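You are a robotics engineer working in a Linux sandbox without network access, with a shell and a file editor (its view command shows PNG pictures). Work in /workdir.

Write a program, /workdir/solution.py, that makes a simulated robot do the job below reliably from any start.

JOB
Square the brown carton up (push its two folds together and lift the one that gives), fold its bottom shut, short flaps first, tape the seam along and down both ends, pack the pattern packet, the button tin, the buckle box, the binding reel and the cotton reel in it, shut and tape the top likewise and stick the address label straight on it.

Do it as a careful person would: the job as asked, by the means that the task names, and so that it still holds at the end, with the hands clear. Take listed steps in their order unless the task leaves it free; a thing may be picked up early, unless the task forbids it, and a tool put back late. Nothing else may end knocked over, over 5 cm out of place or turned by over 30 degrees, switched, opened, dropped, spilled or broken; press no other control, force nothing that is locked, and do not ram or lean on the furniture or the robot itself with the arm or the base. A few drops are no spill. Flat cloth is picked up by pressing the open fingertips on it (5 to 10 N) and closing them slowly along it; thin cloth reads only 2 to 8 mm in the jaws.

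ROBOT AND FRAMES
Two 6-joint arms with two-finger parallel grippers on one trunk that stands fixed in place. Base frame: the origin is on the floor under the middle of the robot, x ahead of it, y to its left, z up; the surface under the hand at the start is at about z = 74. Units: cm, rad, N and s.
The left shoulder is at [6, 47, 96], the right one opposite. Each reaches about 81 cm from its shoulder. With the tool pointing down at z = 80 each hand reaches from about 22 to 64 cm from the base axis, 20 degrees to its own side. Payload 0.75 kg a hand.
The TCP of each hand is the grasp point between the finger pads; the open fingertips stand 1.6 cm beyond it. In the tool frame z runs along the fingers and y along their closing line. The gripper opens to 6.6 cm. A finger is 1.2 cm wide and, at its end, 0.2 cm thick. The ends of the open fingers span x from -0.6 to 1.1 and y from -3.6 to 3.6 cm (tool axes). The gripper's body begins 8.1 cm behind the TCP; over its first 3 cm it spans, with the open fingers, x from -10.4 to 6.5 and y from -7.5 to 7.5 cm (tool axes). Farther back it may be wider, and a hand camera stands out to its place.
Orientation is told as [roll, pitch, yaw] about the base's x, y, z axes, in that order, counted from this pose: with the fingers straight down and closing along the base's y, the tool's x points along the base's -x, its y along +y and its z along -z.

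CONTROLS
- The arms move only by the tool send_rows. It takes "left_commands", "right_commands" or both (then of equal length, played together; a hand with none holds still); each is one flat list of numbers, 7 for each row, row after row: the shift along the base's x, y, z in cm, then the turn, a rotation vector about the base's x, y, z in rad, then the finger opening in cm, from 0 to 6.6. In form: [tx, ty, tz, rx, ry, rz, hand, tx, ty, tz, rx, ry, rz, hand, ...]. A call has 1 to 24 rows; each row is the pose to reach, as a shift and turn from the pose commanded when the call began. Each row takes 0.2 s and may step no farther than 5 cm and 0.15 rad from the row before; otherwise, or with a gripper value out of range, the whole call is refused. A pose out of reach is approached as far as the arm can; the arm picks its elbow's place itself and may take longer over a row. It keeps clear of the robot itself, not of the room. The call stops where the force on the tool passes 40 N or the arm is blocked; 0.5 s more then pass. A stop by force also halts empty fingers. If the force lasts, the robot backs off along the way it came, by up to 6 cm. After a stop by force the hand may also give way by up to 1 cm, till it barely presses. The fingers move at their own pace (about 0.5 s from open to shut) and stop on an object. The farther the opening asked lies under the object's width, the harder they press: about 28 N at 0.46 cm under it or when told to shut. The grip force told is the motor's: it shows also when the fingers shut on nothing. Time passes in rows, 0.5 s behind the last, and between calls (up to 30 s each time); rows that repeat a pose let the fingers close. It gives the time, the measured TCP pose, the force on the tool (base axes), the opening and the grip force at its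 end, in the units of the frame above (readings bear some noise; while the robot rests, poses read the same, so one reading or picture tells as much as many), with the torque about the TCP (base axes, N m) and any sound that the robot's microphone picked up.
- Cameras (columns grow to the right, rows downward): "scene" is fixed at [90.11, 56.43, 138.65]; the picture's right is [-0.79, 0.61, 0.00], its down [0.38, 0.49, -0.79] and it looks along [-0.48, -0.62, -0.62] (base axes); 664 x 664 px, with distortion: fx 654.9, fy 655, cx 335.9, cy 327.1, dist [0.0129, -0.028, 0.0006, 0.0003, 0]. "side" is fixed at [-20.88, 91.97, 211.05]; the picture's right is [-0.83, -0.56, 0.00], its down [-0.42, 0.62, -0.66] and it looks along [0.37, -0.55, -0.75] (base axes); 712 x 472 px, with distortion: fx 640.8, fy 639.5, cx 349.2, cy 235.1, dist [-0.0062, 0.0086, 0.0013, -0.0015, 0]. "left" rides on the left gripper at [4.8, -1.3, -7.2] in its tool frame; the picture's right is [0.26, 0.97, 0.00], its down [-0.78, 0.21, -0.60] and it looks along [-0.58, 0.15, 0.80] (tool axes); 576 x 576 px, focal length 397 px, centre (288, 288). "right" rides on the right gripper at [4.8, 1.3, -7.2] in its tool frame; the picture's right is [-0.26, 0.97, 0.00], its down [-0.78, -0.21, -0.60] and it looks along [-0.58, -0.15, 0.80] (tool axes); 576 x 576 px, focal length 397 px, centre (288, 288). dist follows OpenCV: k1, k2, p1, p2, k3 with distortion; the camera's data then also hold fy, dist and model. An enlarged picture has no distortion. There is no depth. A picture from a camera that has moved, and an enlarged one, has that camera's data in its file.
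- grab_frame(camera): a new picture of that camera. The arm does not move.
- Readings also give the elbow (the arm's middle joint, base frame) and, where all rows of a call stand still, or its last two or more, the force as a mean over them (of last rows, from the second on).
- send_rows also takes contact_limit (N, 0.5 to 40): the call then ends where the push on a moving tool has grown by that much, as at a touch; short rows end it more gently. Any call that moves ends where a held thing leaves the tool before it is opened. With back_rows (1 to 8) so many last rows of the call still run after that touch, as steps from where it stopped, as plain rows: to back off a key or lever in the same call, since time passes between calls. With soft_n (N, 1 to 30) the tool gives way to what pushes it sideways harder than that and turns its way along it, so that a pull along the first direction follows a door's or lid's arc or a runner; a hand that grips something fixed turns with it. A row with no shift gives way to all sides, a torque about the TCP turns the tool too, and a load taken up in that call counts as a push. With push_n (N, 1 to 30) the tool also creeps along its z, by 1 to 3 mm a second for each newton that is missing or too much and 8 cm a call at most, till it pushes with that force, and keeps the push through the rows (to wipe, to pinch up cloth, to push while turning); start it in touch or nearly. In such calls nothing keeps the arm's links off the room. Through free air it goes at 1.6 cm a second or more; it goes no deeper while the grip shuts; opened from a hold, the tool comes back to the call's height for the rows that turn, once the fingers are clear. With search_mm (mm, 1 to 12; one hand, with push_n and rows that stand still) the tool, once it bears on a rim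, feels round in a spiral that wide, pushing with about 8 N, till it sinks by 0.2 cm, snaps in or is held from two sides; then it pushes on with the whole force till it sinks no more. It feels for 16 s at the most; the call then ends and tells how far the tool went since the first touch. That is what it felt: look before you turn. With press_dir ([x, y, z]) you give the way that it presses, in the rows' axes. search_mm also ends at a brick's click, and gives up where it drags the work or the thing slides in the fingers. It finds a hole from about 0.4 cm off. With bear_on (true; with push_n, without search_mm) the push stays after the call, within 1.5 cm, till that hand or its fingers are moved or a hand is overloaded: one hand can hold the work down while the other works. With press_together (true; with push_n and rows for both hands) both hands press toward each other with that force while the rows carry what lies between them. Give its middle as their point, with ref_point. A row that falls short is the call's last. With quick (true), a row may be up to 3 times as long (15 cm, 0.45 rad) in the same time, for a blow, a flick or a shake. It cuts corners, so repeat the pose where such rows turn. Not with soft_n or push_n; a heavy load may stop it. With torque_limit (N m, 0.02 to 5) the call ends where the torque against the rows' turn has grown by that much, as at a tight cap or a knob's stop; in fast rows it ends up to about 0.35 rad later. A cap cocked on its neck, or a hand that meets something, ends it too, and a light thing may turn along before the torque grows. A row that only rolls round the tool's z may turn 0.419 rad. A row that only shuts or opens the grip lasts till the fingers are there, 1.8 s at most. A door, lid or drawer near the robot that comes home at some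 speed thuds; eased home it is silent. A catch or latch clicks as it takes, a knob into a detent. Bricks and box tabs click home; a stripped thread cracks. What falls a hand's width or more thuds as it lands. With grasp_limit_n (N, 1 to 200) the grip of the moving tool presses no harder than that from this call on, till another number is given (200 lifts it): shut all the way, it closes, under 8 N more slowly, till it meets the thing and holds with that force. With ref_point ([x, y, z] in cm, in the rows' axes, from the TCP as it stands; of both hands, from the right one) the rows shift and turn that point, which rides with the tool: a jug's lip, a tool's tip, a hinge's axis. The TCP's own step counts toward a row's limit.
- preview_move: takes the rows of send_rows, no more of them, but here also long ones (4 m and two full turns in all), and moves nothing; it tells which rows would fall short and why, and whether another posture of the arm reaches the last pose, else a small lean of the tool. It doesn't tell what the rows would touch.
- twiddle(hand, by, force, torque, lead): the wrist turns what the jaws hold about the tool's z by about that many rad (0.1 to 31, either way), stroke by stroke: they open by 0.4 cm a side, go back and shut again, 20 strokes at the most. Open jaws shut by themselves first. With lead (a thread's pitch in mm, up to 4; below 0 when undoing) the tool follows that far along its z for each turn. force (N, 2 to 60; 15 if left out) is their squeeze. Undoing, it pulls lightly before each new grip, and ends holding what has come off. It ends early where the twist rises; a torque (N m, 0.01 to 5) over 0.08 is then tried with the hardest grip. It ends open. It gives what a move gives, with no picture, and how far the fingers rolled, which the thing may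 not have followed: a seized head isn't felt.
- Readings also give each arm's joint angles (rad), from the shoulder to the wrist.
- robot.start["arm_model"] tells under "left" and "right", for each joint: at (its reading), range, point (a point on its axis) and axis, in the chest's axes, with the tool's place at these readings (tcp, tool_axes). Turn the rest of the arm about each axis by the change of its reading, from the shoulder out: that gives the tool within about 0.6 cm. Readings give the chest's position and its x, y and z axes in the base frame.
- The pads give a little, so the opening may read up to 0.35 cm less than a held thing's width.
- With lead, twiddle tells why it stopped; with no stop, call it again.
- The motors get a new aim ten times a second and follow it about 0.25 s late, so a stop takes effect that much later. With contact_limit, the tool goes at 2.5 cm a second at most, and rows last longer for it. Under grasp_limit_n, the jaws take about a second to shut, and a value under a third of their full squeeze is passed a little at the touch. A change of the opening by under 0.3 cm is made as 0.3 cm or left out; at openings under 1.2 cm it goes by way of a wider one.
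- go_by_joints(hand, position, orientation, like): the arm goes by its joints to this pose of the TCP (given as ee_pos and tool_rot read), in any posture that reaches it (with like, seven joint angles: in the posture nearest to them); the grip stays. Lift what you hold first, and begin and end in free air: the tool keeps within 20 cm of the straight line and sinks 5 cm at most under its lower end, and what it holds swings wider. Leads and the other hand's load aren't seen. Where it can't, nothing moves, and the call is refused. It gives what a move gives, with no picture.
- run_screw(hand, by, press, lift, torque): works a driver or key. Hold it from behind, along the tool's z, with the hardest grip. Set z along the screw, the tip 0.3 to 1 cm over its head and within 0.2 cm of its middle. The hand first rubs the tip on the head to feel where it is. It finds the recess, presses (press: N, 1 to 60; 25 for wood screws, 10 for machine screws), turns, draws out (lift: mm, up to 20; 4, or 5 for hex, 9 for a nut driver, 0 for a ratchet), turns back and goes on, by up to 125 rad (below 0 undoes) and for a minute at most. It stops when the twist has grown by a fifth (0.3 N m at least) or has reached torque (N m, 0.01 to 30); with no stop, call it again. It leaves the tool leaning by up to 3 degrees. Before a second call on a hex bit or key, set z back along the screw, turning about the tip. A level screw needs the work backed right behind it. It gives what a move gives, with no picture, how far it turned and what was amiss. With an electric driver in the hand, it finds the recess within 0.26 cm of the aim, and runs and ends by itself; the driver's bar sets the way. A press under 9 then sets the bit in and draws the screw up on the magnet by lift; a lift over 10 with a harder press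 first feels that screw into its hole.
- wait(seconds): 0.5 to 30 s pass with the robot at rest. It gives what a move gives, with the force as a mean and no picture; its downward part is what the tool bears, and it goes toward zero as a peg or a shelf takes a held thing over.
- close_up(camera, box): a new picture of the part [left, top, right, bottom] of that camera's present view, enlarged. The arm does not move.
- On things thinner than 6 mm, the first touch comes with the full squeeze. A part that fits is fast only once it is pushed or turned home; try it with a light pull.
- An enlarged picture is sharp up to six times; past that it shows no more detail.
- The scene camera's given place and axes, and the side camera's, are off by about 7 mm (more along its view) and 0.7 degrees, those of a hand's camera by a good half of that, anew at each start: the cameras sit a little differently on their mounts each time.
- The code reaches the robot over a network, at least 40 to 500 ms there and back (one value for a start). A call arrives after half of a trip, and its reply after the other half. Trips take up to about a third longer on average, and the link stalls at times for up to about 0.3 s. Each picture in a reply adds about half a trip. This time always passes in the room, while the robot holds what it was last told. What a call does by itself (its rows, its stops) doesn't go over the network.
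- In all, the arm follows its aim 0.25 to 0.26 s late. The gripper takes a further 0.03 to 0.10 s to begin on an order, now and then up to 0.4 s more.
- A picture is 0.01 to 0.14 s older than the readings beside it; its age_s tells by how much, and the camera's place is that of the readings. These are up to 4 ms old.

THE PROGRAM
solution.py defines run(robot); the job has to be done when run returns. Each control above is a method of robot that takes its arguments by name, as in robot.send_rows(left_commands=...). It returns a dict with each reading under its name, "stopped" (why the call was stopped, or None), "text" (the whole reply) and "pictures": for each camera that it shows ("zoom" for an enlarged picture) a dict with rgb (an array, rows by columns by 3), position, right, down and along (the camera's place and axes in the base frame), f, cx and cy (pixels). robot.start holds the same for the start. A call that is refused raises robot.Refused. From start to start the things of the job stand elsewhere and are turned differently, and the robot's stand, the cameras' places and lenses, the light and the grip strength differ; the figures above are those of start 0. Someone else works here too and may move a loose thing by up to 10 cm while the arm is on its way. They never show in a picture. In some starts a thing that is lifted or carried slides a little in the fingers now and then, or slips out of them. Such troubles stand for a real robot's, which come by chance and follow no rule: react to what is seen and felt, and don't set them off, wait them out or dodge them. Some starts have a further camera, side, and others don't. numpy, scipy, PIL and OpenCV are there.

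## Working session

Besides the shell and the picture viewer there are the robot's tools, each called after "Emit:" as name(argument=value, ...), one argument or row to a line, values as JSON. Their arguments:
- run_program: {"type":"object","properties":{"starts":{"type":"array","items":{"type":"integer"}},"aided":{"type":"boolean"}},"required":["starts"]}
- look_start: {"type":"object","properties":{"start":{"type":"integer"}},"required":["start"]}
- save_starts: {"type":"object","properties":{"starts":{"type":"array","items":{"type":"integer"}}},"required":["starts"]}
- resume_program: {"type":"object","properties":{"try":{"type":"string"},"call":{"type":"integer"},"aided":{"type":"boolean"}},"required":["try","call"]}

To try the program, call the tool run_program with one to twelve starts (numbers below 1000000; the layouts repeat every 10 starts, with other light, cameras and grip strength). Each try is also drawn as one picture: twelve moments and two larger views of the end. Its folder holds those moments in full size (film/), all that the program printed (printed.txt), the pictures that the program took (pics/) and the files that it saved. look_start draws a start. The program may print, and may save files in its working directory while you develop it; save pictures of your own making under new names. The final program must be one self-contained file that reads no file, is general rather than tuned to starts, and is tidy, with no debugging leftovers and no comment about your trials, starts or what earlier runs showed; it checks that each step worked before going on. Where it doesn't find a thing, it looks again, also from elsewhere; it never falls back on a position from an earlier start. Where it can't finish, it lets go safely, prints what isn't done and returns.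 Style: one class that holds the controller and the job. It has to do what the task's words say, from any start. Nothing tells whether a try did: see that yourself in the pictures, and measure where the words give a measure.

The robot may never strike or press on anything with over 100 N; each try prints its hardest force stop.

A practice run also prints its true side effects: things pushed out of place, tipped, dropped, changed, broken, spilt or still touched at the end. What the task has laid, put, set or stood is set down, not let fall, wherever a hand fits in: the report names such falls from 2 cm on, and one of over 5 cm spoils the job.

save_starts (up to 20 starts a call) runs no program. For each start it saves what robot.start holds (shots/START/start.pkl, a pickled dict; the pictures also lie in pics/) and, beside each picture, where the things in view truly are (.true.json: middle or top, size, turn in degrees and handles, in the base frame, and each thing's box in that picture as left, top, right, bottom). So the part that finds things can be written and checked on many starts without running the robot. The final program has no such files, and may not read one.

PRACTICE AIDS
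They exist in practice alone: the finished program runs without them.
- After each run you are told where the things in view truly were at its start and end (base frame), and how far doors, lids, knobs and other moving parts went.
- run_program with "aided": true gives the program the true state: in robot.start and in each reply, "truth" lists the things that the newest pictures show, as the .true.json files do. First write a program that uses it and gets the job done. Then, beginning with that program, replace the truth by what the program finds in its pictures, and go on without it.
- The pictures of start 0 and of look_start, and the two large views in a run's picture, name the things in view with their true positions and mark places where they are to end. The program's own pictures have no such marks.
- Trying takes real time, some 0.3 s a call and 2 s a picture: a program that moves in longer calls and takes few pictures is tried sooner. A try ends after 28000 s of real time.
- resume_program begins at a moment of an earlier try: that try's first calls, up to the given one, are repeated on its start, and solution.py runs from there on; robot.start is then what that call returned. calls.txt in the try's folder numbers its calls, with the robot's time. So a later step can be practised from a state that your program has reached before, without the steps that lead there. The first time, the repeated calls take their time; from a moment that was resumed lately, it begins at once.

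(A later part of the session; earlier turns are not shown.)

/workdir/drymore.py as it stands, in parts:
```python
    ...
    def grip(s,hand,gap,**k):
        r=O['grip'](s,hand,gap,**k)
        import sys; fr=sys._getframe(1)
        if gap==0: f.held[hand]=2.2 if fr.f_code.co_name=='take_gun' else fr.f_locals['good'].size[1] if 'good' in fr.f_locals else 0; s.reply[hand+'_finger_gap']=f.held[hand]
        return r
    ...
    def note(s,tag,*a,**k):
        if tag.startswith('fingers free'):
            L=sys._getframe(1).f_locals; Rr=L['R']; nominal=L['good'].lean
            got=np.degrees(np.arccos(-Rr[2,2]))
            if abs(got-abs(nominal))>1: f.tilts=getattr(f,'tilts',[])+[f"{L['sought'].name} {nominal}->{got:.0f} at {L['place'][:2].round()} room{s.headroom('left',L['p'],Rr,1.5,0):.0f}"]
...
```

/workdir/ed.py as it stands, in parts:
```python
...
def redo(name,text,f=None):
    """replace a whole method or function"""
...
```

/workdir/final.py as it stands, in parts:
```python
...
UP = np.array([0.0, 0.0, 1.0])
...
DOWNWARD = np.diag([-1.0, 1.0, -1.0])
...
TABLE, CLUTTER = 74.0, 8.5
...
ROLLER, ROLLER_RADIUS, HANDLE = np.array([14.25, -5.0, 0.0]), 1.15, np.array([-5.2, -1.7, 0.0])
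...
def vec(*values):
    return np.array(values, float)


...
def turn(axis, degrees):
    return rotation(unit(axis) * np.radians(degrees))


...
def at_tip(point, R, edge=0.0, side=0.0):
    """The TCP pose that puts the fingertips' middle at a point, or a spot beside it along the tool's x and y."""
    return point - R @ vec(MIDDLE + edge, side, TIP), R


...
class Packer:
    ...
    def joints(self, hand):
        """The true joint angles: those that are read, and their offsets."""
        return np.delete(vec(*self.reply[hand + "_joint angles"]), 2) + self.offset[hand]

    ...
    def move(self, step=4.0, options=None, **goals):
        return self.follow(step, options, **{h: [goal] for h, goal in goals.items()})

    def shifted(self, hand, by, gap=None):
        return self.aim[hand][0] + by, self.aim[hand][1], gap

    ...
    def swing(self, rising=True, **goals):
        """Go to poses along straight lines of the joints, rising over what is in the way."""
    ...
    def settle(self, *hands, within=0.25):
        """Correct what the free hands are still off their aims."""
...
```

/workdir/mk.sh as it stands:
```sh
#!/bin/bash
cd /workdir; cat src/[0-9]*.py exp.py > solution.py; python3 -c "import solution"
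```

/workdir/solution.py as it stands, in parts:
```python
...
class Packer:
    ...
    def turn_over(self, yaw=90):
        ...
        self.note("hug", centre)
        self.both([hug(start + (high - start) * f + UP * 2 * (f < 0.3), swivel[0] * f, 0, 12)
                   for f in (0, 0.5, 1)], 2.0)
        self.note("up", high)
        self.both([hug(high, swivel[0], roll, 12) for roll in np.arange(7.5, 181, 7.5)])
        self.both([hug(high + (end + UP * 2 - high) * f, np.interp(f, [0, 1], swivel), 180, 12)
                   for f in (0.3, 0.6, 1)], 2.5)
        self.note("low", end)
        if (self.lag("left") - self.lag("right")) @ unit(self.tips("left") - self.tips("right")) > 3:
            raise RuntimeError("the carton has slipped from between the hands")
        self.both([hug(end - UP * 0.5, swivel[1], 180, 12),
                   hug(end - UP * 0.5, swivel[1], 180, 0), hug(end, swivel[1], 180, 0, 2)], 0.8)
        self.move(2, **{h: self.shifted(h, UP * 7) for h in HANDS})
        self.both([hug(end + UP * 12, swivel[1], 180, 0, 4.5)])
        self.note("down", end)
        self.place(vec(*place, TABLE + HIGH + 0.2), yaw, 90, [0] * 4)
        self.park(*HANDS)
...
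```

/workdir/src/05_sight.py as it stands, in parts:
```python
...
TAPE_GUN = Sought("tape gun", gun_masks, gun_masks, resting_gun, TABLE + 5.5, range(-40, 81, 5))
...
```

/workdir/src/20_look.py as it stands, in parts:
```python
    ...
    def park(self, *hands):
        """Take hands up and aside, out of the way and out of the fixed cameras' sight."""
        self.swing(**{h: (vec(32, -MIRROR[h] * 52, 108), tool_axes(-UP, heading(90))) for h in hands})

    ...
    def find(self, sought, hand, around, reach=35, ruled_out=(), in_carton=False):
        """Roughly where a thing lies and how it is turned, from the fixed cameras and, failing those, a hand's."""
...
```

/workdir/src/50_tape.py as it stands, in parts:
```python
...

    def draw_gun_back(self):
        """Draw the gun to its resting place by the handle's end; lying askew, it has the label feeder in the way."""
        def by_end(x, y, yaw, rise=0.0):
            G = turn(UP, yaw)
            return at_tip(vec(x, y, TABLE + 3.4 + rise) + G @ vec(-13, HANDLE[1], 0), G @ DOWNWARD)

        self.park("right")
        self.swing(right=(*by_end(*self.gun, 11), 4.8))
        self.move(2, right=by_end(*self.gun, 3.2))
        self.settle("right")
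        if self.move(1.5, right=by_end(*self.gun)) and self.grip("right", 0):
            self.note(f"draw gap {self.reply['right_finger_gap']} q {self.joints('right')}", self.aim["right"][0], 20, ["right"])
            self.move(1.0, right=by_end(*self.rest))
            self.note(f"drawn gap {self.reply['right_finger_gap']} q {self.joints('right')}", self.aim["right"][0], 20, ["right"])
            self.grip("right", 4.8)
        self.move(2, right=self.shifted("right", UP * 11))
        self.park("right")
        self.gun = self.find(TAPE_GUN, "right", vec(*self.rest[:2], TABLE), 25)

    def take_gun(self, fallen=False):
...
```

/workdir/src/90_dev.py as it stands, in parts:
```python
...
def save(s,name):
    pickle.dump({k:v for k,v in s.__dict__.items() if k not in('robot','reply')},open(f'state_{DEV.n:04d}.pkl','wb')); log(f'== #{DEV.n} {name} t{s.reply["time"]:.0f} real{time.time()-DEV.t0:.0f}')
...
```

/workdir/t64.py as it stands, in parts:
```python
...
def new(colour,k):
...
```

View /workdir/v/m.png

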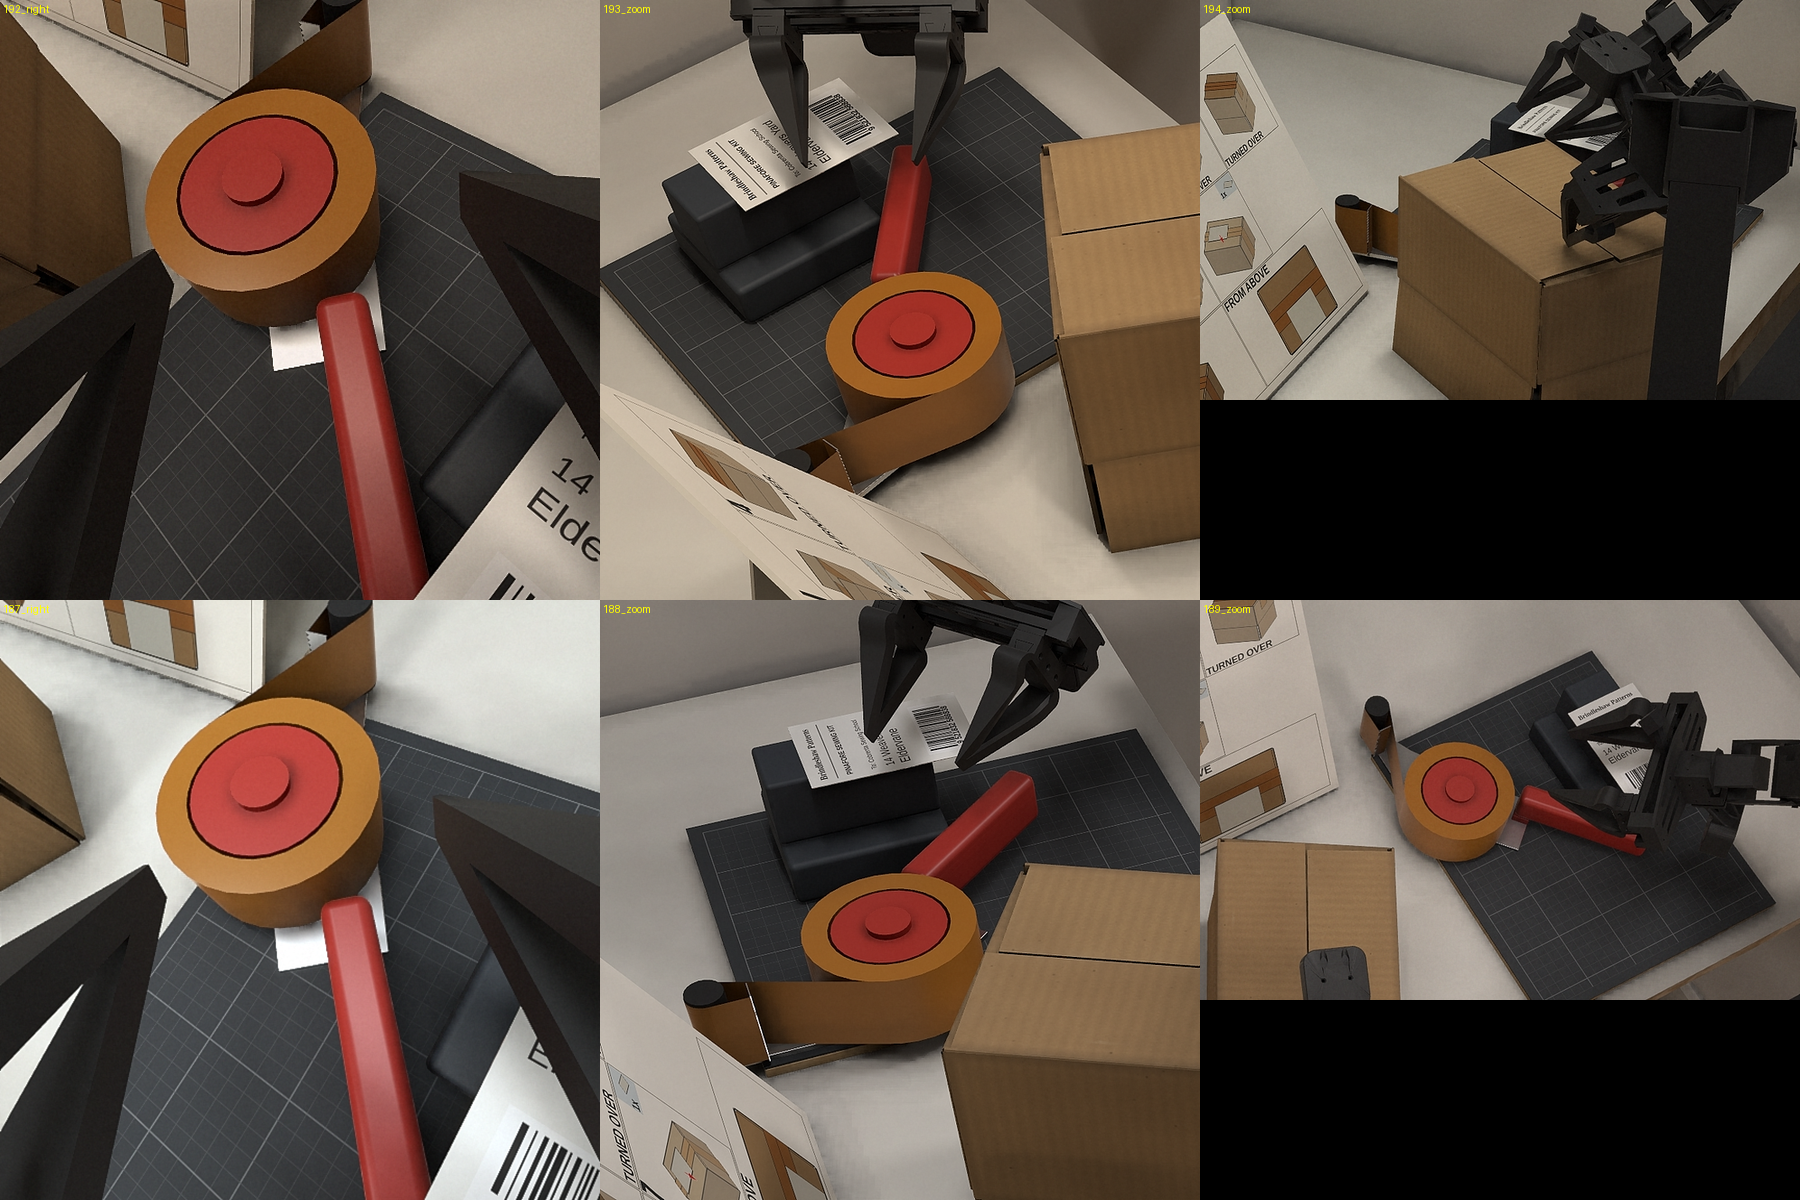

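```bash
cd /workdir && export PYTHONPATH=/workdir:$PYTHONPATH && grep -n "contact_limit" src/*.py; cat ed.py; cat > /tmp/e.py <<'EOF'
from ed import *
redo("draw_gun_back", '''    def draw_gun_back(self):
        """Draw the gun to its resting place with the hand upright; askew, it has the label feeder over its handle."""
        def upright(x, y, yaw, rise=0.0):
            G = turn(UP, yaw)
            return at_tip(vec(x, y, TABLE + 3.4 + rise) + G @ vec(-4.5, HANDLE[1], 0), G @ DOWNWARD)

        self.park("right")
        self.swing(right=(*upright(*self.gun, 11), 4.8))
        self.move(2, right=upright(*self.gun, 7))
        self.settle("right")
        if self.move(1.5, {"contact_limit": 25}, right=upright(*self.gun)) and self.grip("right", 0):
            self.note(f"draw gap {self.reply['right_finger_gap']} q {self.joints('right')}", self.aim["right"][0], 20, ["right"])
            self.move(1.0, {"contact_limit": 25}, right=upright(*self.rest))
            self.note(f"drawn gap {self.reply['right_finger_gap']} q {self.joints('right')}", self.aim["right"][0], 20, ["right"])
            self.grip("right", 4.8)
        self.move(2, right=self.shifted("right", UP * 11))
        self.park("right")
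        self.gun = self.find(TAPE_GUN, "right", vec(*self.rest[:2], TABLE), 25)
''')
EOF
python3 /tmp/e.py; grep -n -B3 -A3 "def draw_gun_back" src/50_tape.py; cat src/20_look.py
```

```text
import glob
def sub(a,b,f=None):
    fs=[g for g in ([f] if f else sorted(glob.glob('/workdir/src/*.py'))) if a in open(g).read()]
    assert len(fs)==1 and open(fs[0]).read().count(a)==1,(fs,[open(g).read().count(a) for g in fs],a)
    s=open(fs[0]).read(); open(fs[0],'w').write(s.replace(a,b))
def redo(name,text,f=None):
    """replace a whole method or function"""
    import re
    for g in ([f] if f else sorted(glob.glob('/workdir/src/[0-8]*.py'))):
        s=open(g).read(); m=re.search(r'^(    @staticmethod\n)?( *)def %s\(.*\n((\2 .*)?\n)*'%name,s,re.M) if name else None
        if m and len(m.group(2))<=4:
            old=m.group(0); tail=old[len(old.rstrip('\n')):]
            open(g,'w').write(s[:m.start()]+(text.strip('\n')+tail if text.strip() else '')+s[m.end():]); return
    raise KeyError(name)
56-        tilt, forth, up = self.grasp
57-        self.load["right"] = [(GUN_OUTLINE - HANDLE - vec(forth, 0, up)) @ self.gun_grasp(tilt)]
58-
59:    def draw_gun_back(self):
60-        """Draw the gun to its resting place with the hand upright; askew, it has the label feeder over its handle."""
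61-        def upright(x, y, yaw, rise=0.0):
62-            G = turn(UP, yaw)

    # ---------------------------------------------------------------- looking

    def seen(self, camera, picture):
        """A picture as a view from its camera's given place; a hand camera's is told in tool axes."""
        rgb, f, centre = picture["rgb"], picture["f"], vec(picture["cx"], picture["cy"])
        if "dist" in picture:
            lens = [np.array([[f, 0, centre[0]], [0, fy, centre[1]], [0, 0, 1]]) for fy in (picture["fy"], f)]
            rgb = cv2.undistort(rgb, lens[0], vec(*picture["dist"]), None, lens[1])
        light, red, yellow, self.white[camera] = tones(rgb, self.white.get(camera))
        axes = Rotation.from_matrix(np.transpose([picture["right"], picture["down"], picture["along"]])).as_matrix()
        view = SimpleNamespace(origin=vec(*picture["position"]), axes=axes, f=f, centre=centre,
                               light=light, red=red, yellow=yellow)
        if camera in HANDS:
            view.joints = self.joints(camera) - self.offset[camera]
            if camera in self.lens:
                view.origin, view.axes = self.lens[camera].origin, self.lens[camera].axes
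            else:
                R = Rotation.from_euler("xyz", self.reply[camera + "_tool_rot"]).as_matrix() @ DOWNWARD
                view.origin, view.axes = (view.origin - self.reply[camera + "_ee_pos"]) @ R, R.T @ axes
        return view

    def snap(self, camera, target=None, reach=20):
        """A new view; a fixed camera's is enlarged to what lies within reach of a target."""
        if camera in HANDS or target is None:
            return self.seen(camera, self.robot.grab_frame(camera=camera)["pictures"][camera])
        lens = self.lens[camera]
        half = min(reach * lens.f / np.linalg.norm(target - lens.origin), min(lens.size) / 2 - 1)
        middle = np.clip(project(lens, target), half, vec(*lens.size) - half)
        box = [int(x) for x in (*(middle - half), *(middle + half))]
        return self.seen(camera, self.robot.close_up(camera=camera, box=box)["pictures"]["zoom"])

    def view(self, camera, target=None, reach=20):
        """A new view from the camera's true place; what the arms hide is NaN."""
        view, solids = moved(self.snap(camera, target, reach), self.mount[camera]), []
        if camera in HANDS:
            view = carried(view, *self.pose(camera))
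        for hand in HANDS:
            p, R = self.pose(hand)
            body = [part.reshape(-1, 3)
                    for part in np.split(OUTLINE.reshape(2, -1, 3), [4, 8, 13], axis=1)[1:] if hand != camera]
            solids += [p + part @ R.T for part in body + fingers(self.reply[hand + "_finger_gap"], 7)]
            solids.append(np.vstack([joint + CUBE * 4.5
                                     for joint in (p - R[:, 2] * HAND, self.reply[hand + "_elbow"])]))
        hidden = grown(covered(view, solids), 9 if camera in HANDS else 4)
        view.light[hidden] = view.red[hidden] = view.yellow[hidden] = np.nan
        return view

    def outlooks(self, hand, target, near=24, far=42):
        """Easy postures from which a hand's camera has a target in sight above the fingers, the nearest first."""
        lens, chance, poses = self.lens[hand], np.random.default_rng(0), []
        other = np.vstack([p + OUTLINE @ R.T for p, R in map(self.pose, set(HANDS) - {hand})])
        for _ in range(900):
            along = turn(heading(chance.uniform(0, 360)), chance.uniform(0, 42)) @ -UP
            right = unit(np.cross(heading(chance.uniform(0, 360)), along))
            camera = turn(right, -chance.uniform(10, 22)) @ np.transpose([right, np.cross(along, right), along])
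            R = camera @ lens.axes.T
            p = target - along * chance.uniform(near, far) - R @ lens.origin
            q = postures(hand, p, R)[0]
            easy = 28 < stretch(hand, p, R) < 58 and room(q) > 0.25 and q[4] > 0.45 and abs(q[3]) < 1.3
            if easy and not self.headroom(hand, p, R) and cdist(p + OUTLINE @ R.T, other).min() > 8:
                poses.append((np.abs(q - self.planned[hand]).sum(), q))
        return [q for _, q in sorted(poses, key=lambda pose: pose[0])]

    @staticmethod
    def varied(postures, count):
        """The first of some postures, and those that differ most from the ones taken before."""
        taken = postures[:1]
        while 0 < len(taken) < count:
            taken.append(max(postures, key=lambda q: min(np.linalg.norm((q - other) * (3, 3, 3, 1.5, 1.5, 0.7))
                                                         for other in taken)))
        return taken

    def park(self, *hands):
        """Take hands up and aside, out of the way and out of the fixed cameras' sight."""
        self.swing(**{h: (vec(32, -MIRROR[h] * 52, 108), tool_axes(-UP, heading(90))) for h in hands})

    def region(self, sought, hand, around, reach, in_carton=False):
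        """Where a thing may be: near a place, on the hand's side of the carton or in it, and a pale one on a board."""
        region = np.linalg.norm(GRID - around[:2], axis=2) < reach
        if "carton" in self.blocks:
            spots = np.abs((GRID - self.rim[:2]) @ turn(UP, azimuth(self.along))[:2, :2])
            region &= (spots < (LONG / 2, WIDE / 2)).all(axis=2) == in_carton
            region &= (GRID[..., 1] - self.rim[1]) * MIRROR[hand] < LONG / 2 + 3
        return region & (self.free < 7) if sought.signs is PALE and not in_carton else region

    def find(self, sought, hand, around, reach=35, ruled_out=(), in_carton=False):
        """Roughly where a thing lies and how it is turned, from the fixed cameras and, failing those, a hand's."""
        views = [self.view(camera, around, reach) for camera in self.fixed]
        region = self.region(sought, hand, around, reach, in_carton)
        for spot in ruled_out:
            region &= np.linalg.norm(GRID - spot, axis=2) > 4
        for tries, q in enumerate(self.varied(self.outlooks(hand, around, 30, 45), 5) + [None]):
            place, shown = search(views, sought, region)
            self.note(f"search {sought.name} {place} {shown:.2f}")
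            if shown > max(0.4 - 0.1 * tries, 0.15):
                return place
            if q is not None:
                self.swing(**{hand: forward(hand, q)})
                views.append(self.view(hand))
        raise LookupError(f"the {sought.name} is not to be seen")

    def close_in(self, sought, hand, place, approach, cameras=()):
        """Bring a hand up to a thing until its camera shows it where it is expected; gives x, y, yaw and height."""
        height, misses = sought.shape.__defaults__, []
        least = max(6, 1.1 * np.ptp(sought.shape(0, 0, 0)[0], axis=0).max())
        for _ in range(6):
            approach(*place[:3])
            around, bumped = vec(*place[:2], sought.height), self.reply["stopped"]
            views = [self.view(camera, around) for camera in (hand, *cameras)]
            x, against, length = match(views, sought.masks, sought.shape,
                                       [[*place[:3], *height]], [3, 3, 15, 0.3], (1.2, 4, 12))
            if bumped or against > 0.25 or length < least:
                self.park(hand)
                misses.append(place[:2])
                place = self.find(sought, hand, around, 25, misses[1:])
            elif np.linalg.norm((x - [*place[:3], 0]) * (1, 1, 0.1, 0)) > 2:
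                place = x
            else:
                return x
        raise LookupError(f"the {sought.name} cannot be made out from close by")

    def still_there(self, sought, hand, place, cameras=()):
        """Whether a thing still lies where it was seen, now that the hand is about to take it."""
        views = [self.view(camera, vec(*place[:2], sought.height)) for camera in (hand, *cameras)]
        x, against, length = match(views, sought.masks, sought.shape, [place], [1, 1, 5, 0.2], (1.2,))
        return against < 0.3 and length > 3 and np.linalg.norm(x[:2] - place[:2]) < 1.1

    def calibrate(self):
        """From many views of the flat carton, learn the errors of arms and cameras, and where the table is free."""
        for _ in range(3):
            self.park(*HANDS)
            carton = self.find(FLAT_CARTON, "left", vec(42, 0, TABLE))
            middle, series = vec(*carton[:2], TABLE) - heading(carton[2]) * WIDE / 2, {}
            before = {camera: self.snap(camera, middle, 26) for camera in self.fixed}
            for hand in HANDS:
                series[hand] = []
                for q in sorted(self.varied(self.outlooks(hand, middle, 27), 7), key=lambda q: q[5]):
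                    self.swing(**{hand: (*forward(hand, q), OPEN)})
                    series[hand].append(self.snap(hand))
                self.park(hand)
            carton, errors, against = arm_errors(series, carton)
            mounts = {camera: camera_error([before[camera], self.snap(camera, middle, 26)], lying(*carton))
                      for camera in self.fixed}
            self.note(f"calibrated {carton} {against:.3f} {errors['left'][:6]} {errors['right'][:6]} {vec(*(100 * m[1] for m in mounts.values()))}")
            if against < 0.06 and min(doubt for _, doubt in mounts.values()) < 0.1:
                break
        else:
            raise RuntimeError("the views of the flat carton do not agree")
        self.fixed = [camera for camera in self.fixed if mounts[camera][1] < 0.1]
        self.mount.update({camera: mounts[camera][0] for camera in self.fixed})
        maps = []
        for hand in HANDS:
            self.offset[hand], self.mount[hand] = np.radians(errors[hand][:6]), errors[hand][6:]
            self.adopt(hand)
            for view in series[hand]:
                view = carried(moved(view, self.mount[hand]), *forward(hand, view.joints + self.offset[hand]))
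                maps.append(overhead(view, (view.light > 0.6) | card_masks(view)[0], TABLE + 0.5))
        free = (np.nansum(maps, axis=0) > 0.35 * np.isfinite(maps).sum(axis=0)) | (GRID[..., 0] < 32)
        free = cleaned(~cleaned(~free), 6)
        self.free = (distances(~free) - distances(free)) * STEP
        self.rim, self.along = vec(*carton[:2], TABLE), heading(carton[2])

    def clearance(self, points):
        """How far places on the table are from what lies on it beside the carton."""
        return mapped(self.free, points) - STEP / 2

    def locate(self, shape, guesses, spread, hands=(), reach=22):
        """Fit a shape of the carton to new pictures; the hands named go and look too if those leave a doubt."""
        middle = np.mean(shape(*guesses[0]), axis=(0, 1))
        views = [self.view(camera, middle, reach) for camera in self.fixed]
        looks = [(hand, q) for hand in hands for q in self.varied(self.outlooks(hand, middle, 34, 46), 2)]
        for tries, (hand, q) in enumerate(looks + [(None, None)]):
            x, against, length = match(views, card_masks, shape, guesses, spread, (2.5, 6, 14))
            if against < 0.13 + 0.02 * tries and length > 25:
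                return x
            if hand:
                self.swing(**{hand: forward(hand, q)})
                views.append(self.view(hand))
                self.park(hand)
        raise RuntimeError("the carton is not as it should be")

    def sight(self, flaps=None, hands=(), slack=2.0):
        """Look where the standing carton is now; its upper flaps are about as told: far, left, near, right."""
        guess = [*self.rim[:2], azimuth(self.along), self.shear, *(self.flaps if flaps is None else flaps)]
        x = self.locate(standing(self.rim[2]), [guess], [slack, slack, 4 * slack, 5 * slack, 10, 10, 10, 10], hands)
        self.place(vec(*x[:2], self.rim[2]), x[2], x[3], x[4:])

    def place(self, rim, yaw, shear, flaps):
        """Keep in mind where the carton stands, and keep the hands' ways clear of it."""
        self.rim, self.along, self.shear, self.flaps = rim, heading(yaw), shear, vec(*flaps)
        lean = np.maximum(-sind(self.flaps), 0).reshape(2, 2).max(axis=0) * FLAP
        self.blocks["carton"] = (rim, self.along, LONG / 2 + lean[1] + abs(cosd(shear)) * WIDE / 2, WIDE / 2 + lean[0],
                                 rim[2] + FLAP * cosd(self.flaps).max())
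```

```bash
cd /workdir && ls runs/076_start1000 runs/076_start1000/film; python3 - <<'EOF'
from PIL import Image
im=Image.open('/workdir/runs/076_start1000/film.png'); print(im.size)
EOF
cat src/80_label.py src/85_job.py
```

```text
runs/076_start1000:
calls.txt
film
film.png
pics
printed.txt
solution.py

runs/076_start1000/film:
00_0s.png
01_47s.png
02_74s.png
03_118s.png
04_147s.png
05_209s.png
06_261s.png
07_363s.png
08_451s.png
09_625s.png
10_733s.png
11_825s.png
(1280, 1000)

    # ---------------------------------------------------------------- labelling

    @staticmethod
    def by_label(centre, way, rise=0.0, back=0.0, gap=None):
        """The right hand, a little askew, with a label's near end between its fingers; `way` runs along the label."""
        R = tool_axes(way * cosd(25) - UP * sind(25), UP) @ turn(vec(0, 1, 0), 15)
        return (*at_tip(centre - way * (3.9 + back) + UP * (0.4 + rise), R), gap)

    def take_label(self):
        """Pinch the end of the label that stands out from the feeder, and peel the label off."""
        def approach(x, y, yaw):
            pose = self.by_label(vec(x, y, FEEDER), heading(yaw), 8, 4, 4.5)
            if self.planned["right"][4] > 0:
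                self.park("right")
                self.rewind("right", *pose[:2], 1)
            self.move(right=pose)

        place = self.find(ADDRESS_LABEL, "right", vec(*self.gun[:2], FEEDER), 25)
        for deeper in (0, 0.5, 0.9):
            place = self.close_in(ADDRESS_LABEL, "right", place, approach, self.fixed)
            centre, way = vec(*place[:2], place[3]), heading(place[2])
            self.move(2, right=self.by_label(centre, way, 0, 3.2))
            self.settle("right")
            self.move(1, right=self.by_label(centre, way, 0, -deeper))
            self.grip("right", 0)
            self.note("shut", centre, 9, ["right"])
            self.follow(0.8, right=[self.by_label(centre, way, rise, -deeper) for rise in (1.1, 3.6)])
            self.move(2, right=self.by_label(centre, way, 12))
            view, across = self.view("right"), np.outer(range(-2, 3), np.cross(UP, way))
            far_half = centre + way * np.linspace(1, 4.5, 8)[:, None, None] + across
            self.kept("lifted", [view], f"white {np.nan_to_num(sampled(view, ADDRESS_LABEL.masks(view)[0], far_half)).mean():.2f}")
            if np.nan_to_num(sampled(view, ADDRESS_LABEL.masks(view)[0], far_half)).mean() < 0.7:
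                return
        raise RuntimeError("the label does not come off the feeder")

    def label(self):
        """Lay the label on the top beside the seam, hold it down while the right hand lets go, and press it on."""
        def site(*hands):
            self.sight([90] * 4, hands=hands)
            side = np.cross(UP, self.along)
            return self.rim + UP * 0.25 + side * 3.2, -self.along, side

        def over(a, b, height=1.5, force=0.0):
            """The left hand's fingertips over a spot of the label."""
            R = self.leaning(-heading(90), 35) @ turn(UP, 45)
            return (*at_tip(centre + way * a + side * b + UP * height, R), 0, -UP * force)

        def dab(a, b):
            return [over(a, b), over(a, b, 0.1, 8), over(a, b, 0.1, 8), over(a, b)]

        def lies_straight():
            self.swing(left=(*forward("left", self.outlooks("left", centre)[0]), OPEN))
            views = [self.view("left")]
            self.park("left")
            views += [self.view(camera, centre, 14) for camera in self.fixed]
            x, against, length = match(views, stuck_masks, label_shape,
                                       [[*centre[:2], azimuth(way), centre[2]]], [2, 2, 10, 0.3], (1.2, 4))
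            seen = against < 0.25 and length > 15
            return seen and np.linalg.norm(x[:2] - centre[:2]) < 3 and abs(x[2] - azimuth(way)) < 6

        self.take_label()
        lifted = self.aim["right"]
        for again in (False, True):
            if again:
                self.grip("right", 0)
                self.rewind("right", *lifted, 1)
            centre, way, side = site("left")
            aside = over(0, -11, 8)
            self.swing(left=aside[:3])
            self.follow(3, right=[self.by_label(centre + side * 6 + way * 8, way, 12), self.by_label(centre, way, 9)])
            self.settle("right")
            self.follow(1.0, right=[self.by_label(centre, way, rise) for rise in (3.6, 1.6, 0.7)])
            self.move(left=over(4.2, -2, 3.5))
            self.follow(1.0, left=dab(4.2, -2) + dab(1.8, -2)[:-1])
            self.note("laid", centre, 12)
            self.follow(1.0, right=[self.by_label(centre, way, rise, back, 1.5)
                                    for rise, back in ((1.3, 0), (1.6, 1.5), (1.9, 4.5))])
            self.note("backed", centre, 12)
            self.move(2, right=self.by_label(centre, way, 10, 6.5))
            self.note("off", centre, 12)
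            self.follow(3, left=[over(1.8, -2, 3), aside])
            self.move(right=self.shifted("right", vec(5, -22, 4)))
            self.park(*HANDS)
            centre, way, side = site(*HANDS)
            self.swing(left=over(4.2, 2, 4)[:3])
            for a, b in ((4.2, 2), (1.4, 2), (-1.4, 2), (-4.2, 2), (-4.2, -2), (-1.4, -2)):
                self.follow(1.0, left=dab(a, b))
            self.note("dabbed", centre, 14, ["left"])
            if lies_straight():
                return
        raise RuntimeError("the label is not seen lying straight on the top")

    # ---------------------------------------------------------------- the job

    def steps(self):
        return [("find the carton", self.calibrate),
                ("square the carton up", self.square),
                ("fold the bottom shut", self.fold_bottom),
                ("tape the bottom", self.tape),
                ("turn the carton over", self.turn_over),
                ("pack the goods", self.pack),
                ("shut the top", self.shut_top),
                ("tape the top", self.tape),
                ("stick the label on", self.label)]

    def let_go(self):
        """Put the tape gun back if it is in the hand, open both hands and take them clear."""
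        if "right" in self.load:
            with suppress(Exception):
                self.return_gun()
        for hand in HANDS:
            with suppress(Exception):
                self.adopt(hand)
                self.grip(hand, OPEN)
                self.move(2, **{hand: self.shifted(hand, UP * 4 - self.aim[hand][1][:, 2] * 6)})
                self.park(hand)

    def work(self):
        steps = self.steps()
        for done, (_, step) in enumerate(steps):
            try:
                step()
            except Exception as why:
                self.let_go()
                print(f"Stopped: {why}. Not done: {'; '.join(name for name, _ in steps[done:])}.")
                return
        print("The carton is packed, taped and labelled.")
```

View /workdir/runs/076_start1000/film.png

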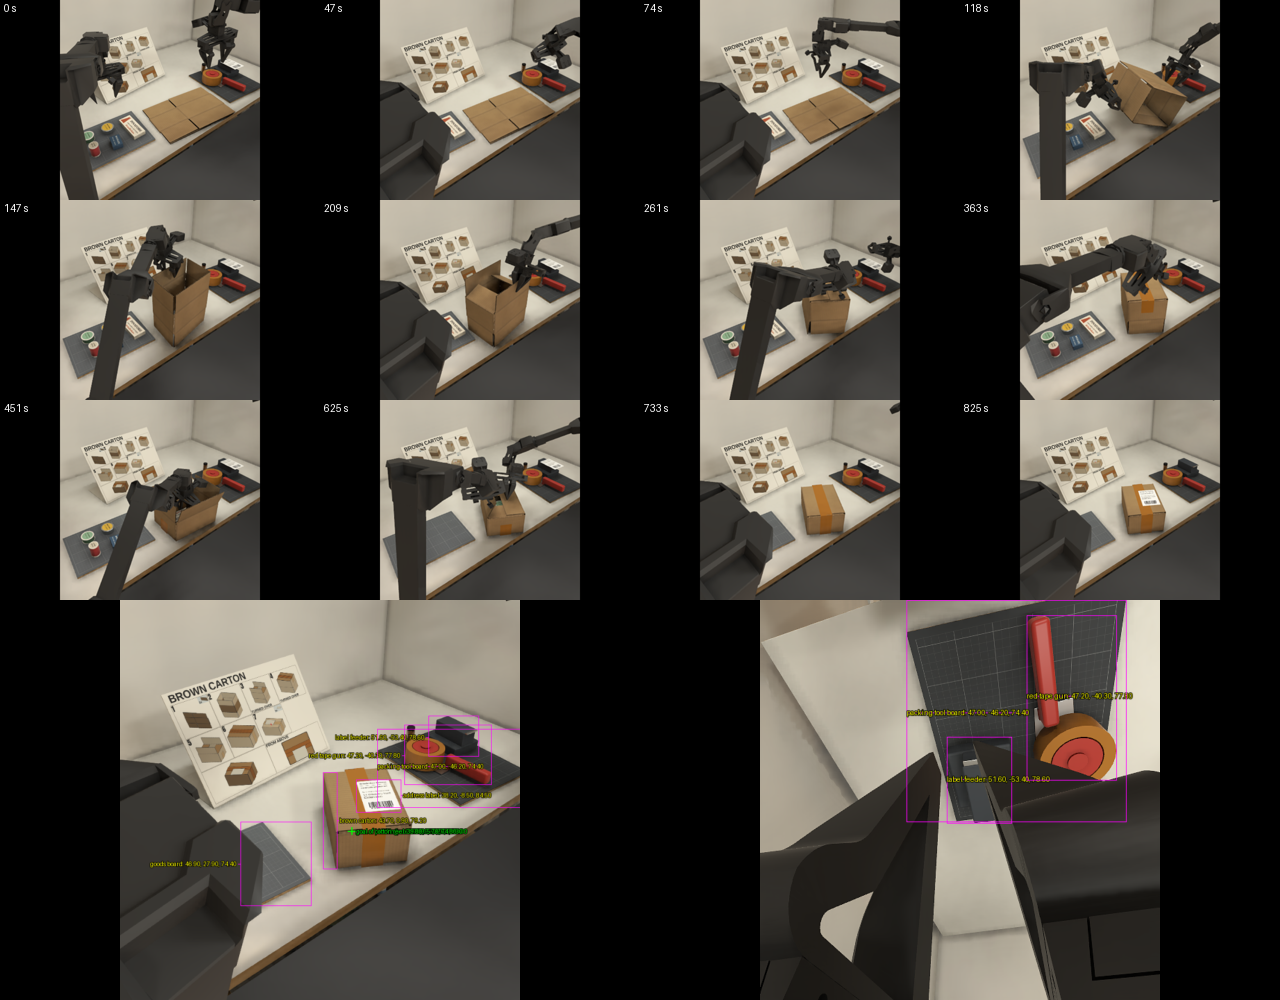

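```bash
cd /workdir && python3 - <<'EOF'
from PIL import Image, ImageDraw
import glob
sheet=Image.new('RGB',(1800,1350))
for i,s in enumerate(range(1000,1012)):
    fs=sorted(glob.glob(f'runs/076_start{s}/pics/*.png'))
    # last left-hand picture
    f=[x for x in fs if x.endswith('left.png')][-1]
    im=Image.open(f).convert('RGB').resize((450,450)); ImageDraw.Draw(im).text((4,4),f'{s} {f[-14:]}',fill='yellow')
    sheet.paste(im,((i%4)*450,(i//4)*450))
sheet.save('v/m.png')
EOF
```

```text
(no output)
```

View /workdir/v/m.png

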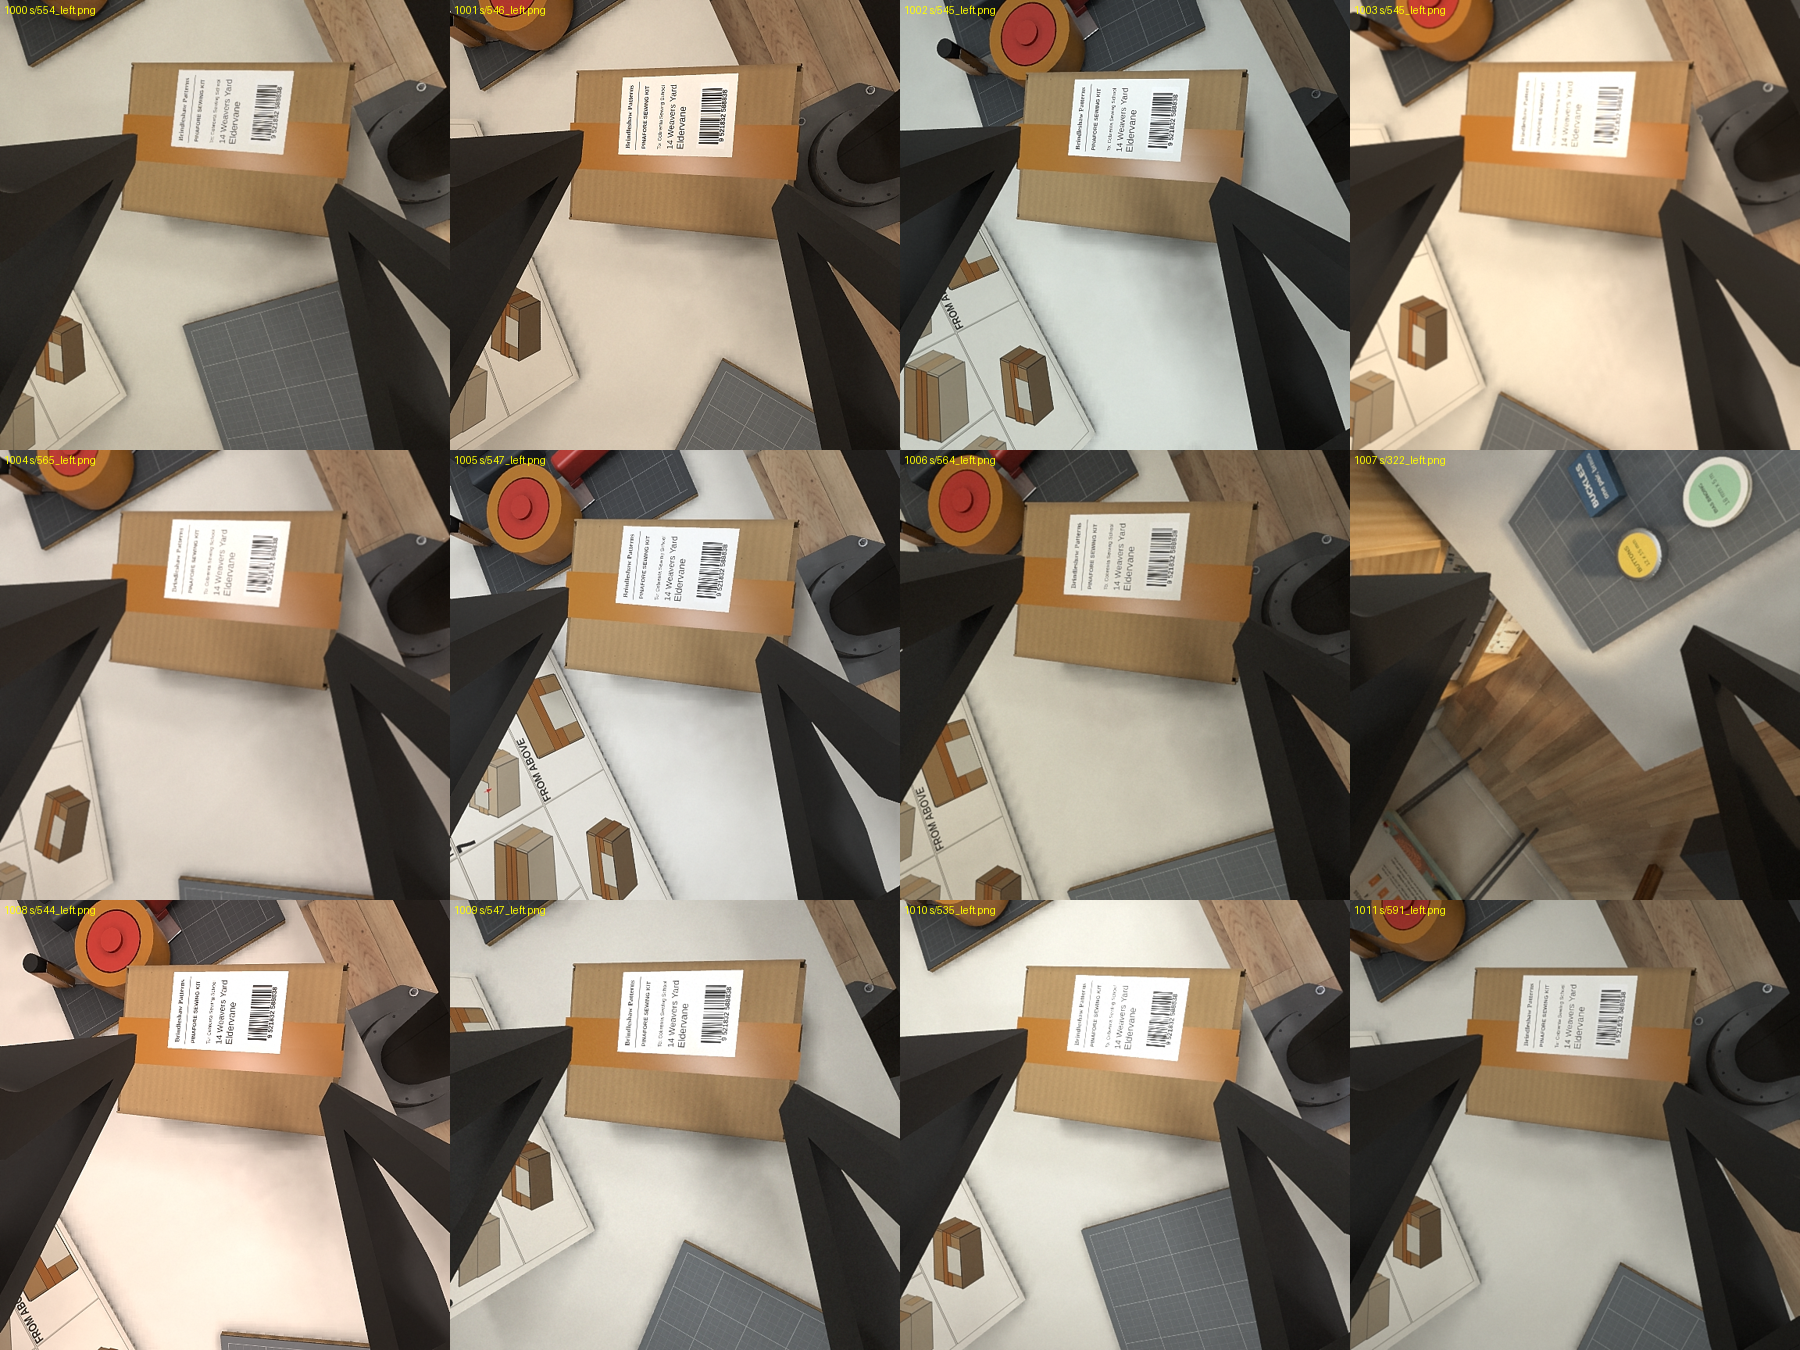

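```bash
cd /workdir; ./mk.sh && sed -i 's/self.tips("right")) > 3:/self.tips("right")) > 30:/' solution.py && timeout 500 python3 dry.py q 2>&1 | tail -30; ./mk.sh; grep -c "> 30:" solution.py
```

```text
  tilts 
  calls 144 time 297
start 1
  tilts 
  calls 149 time 310
start 2
  tilts 
  calls 151 time 314
start 3
  tilts 
  calls 149 time 310
start 4
  tilts 
  calls 149 time 313
start 5
  call 25 fold_short:1180  HANDS 1.5 apart
  tilts 
  calls 144 time 299
start 6
  tilts 
  calls 149 time 312
start 7
  tilts 
  calls 149 time 310
start 8
  tilts 
  calls 149 time 311
start 9
  tilts 
  calls 149 time 313
0
```

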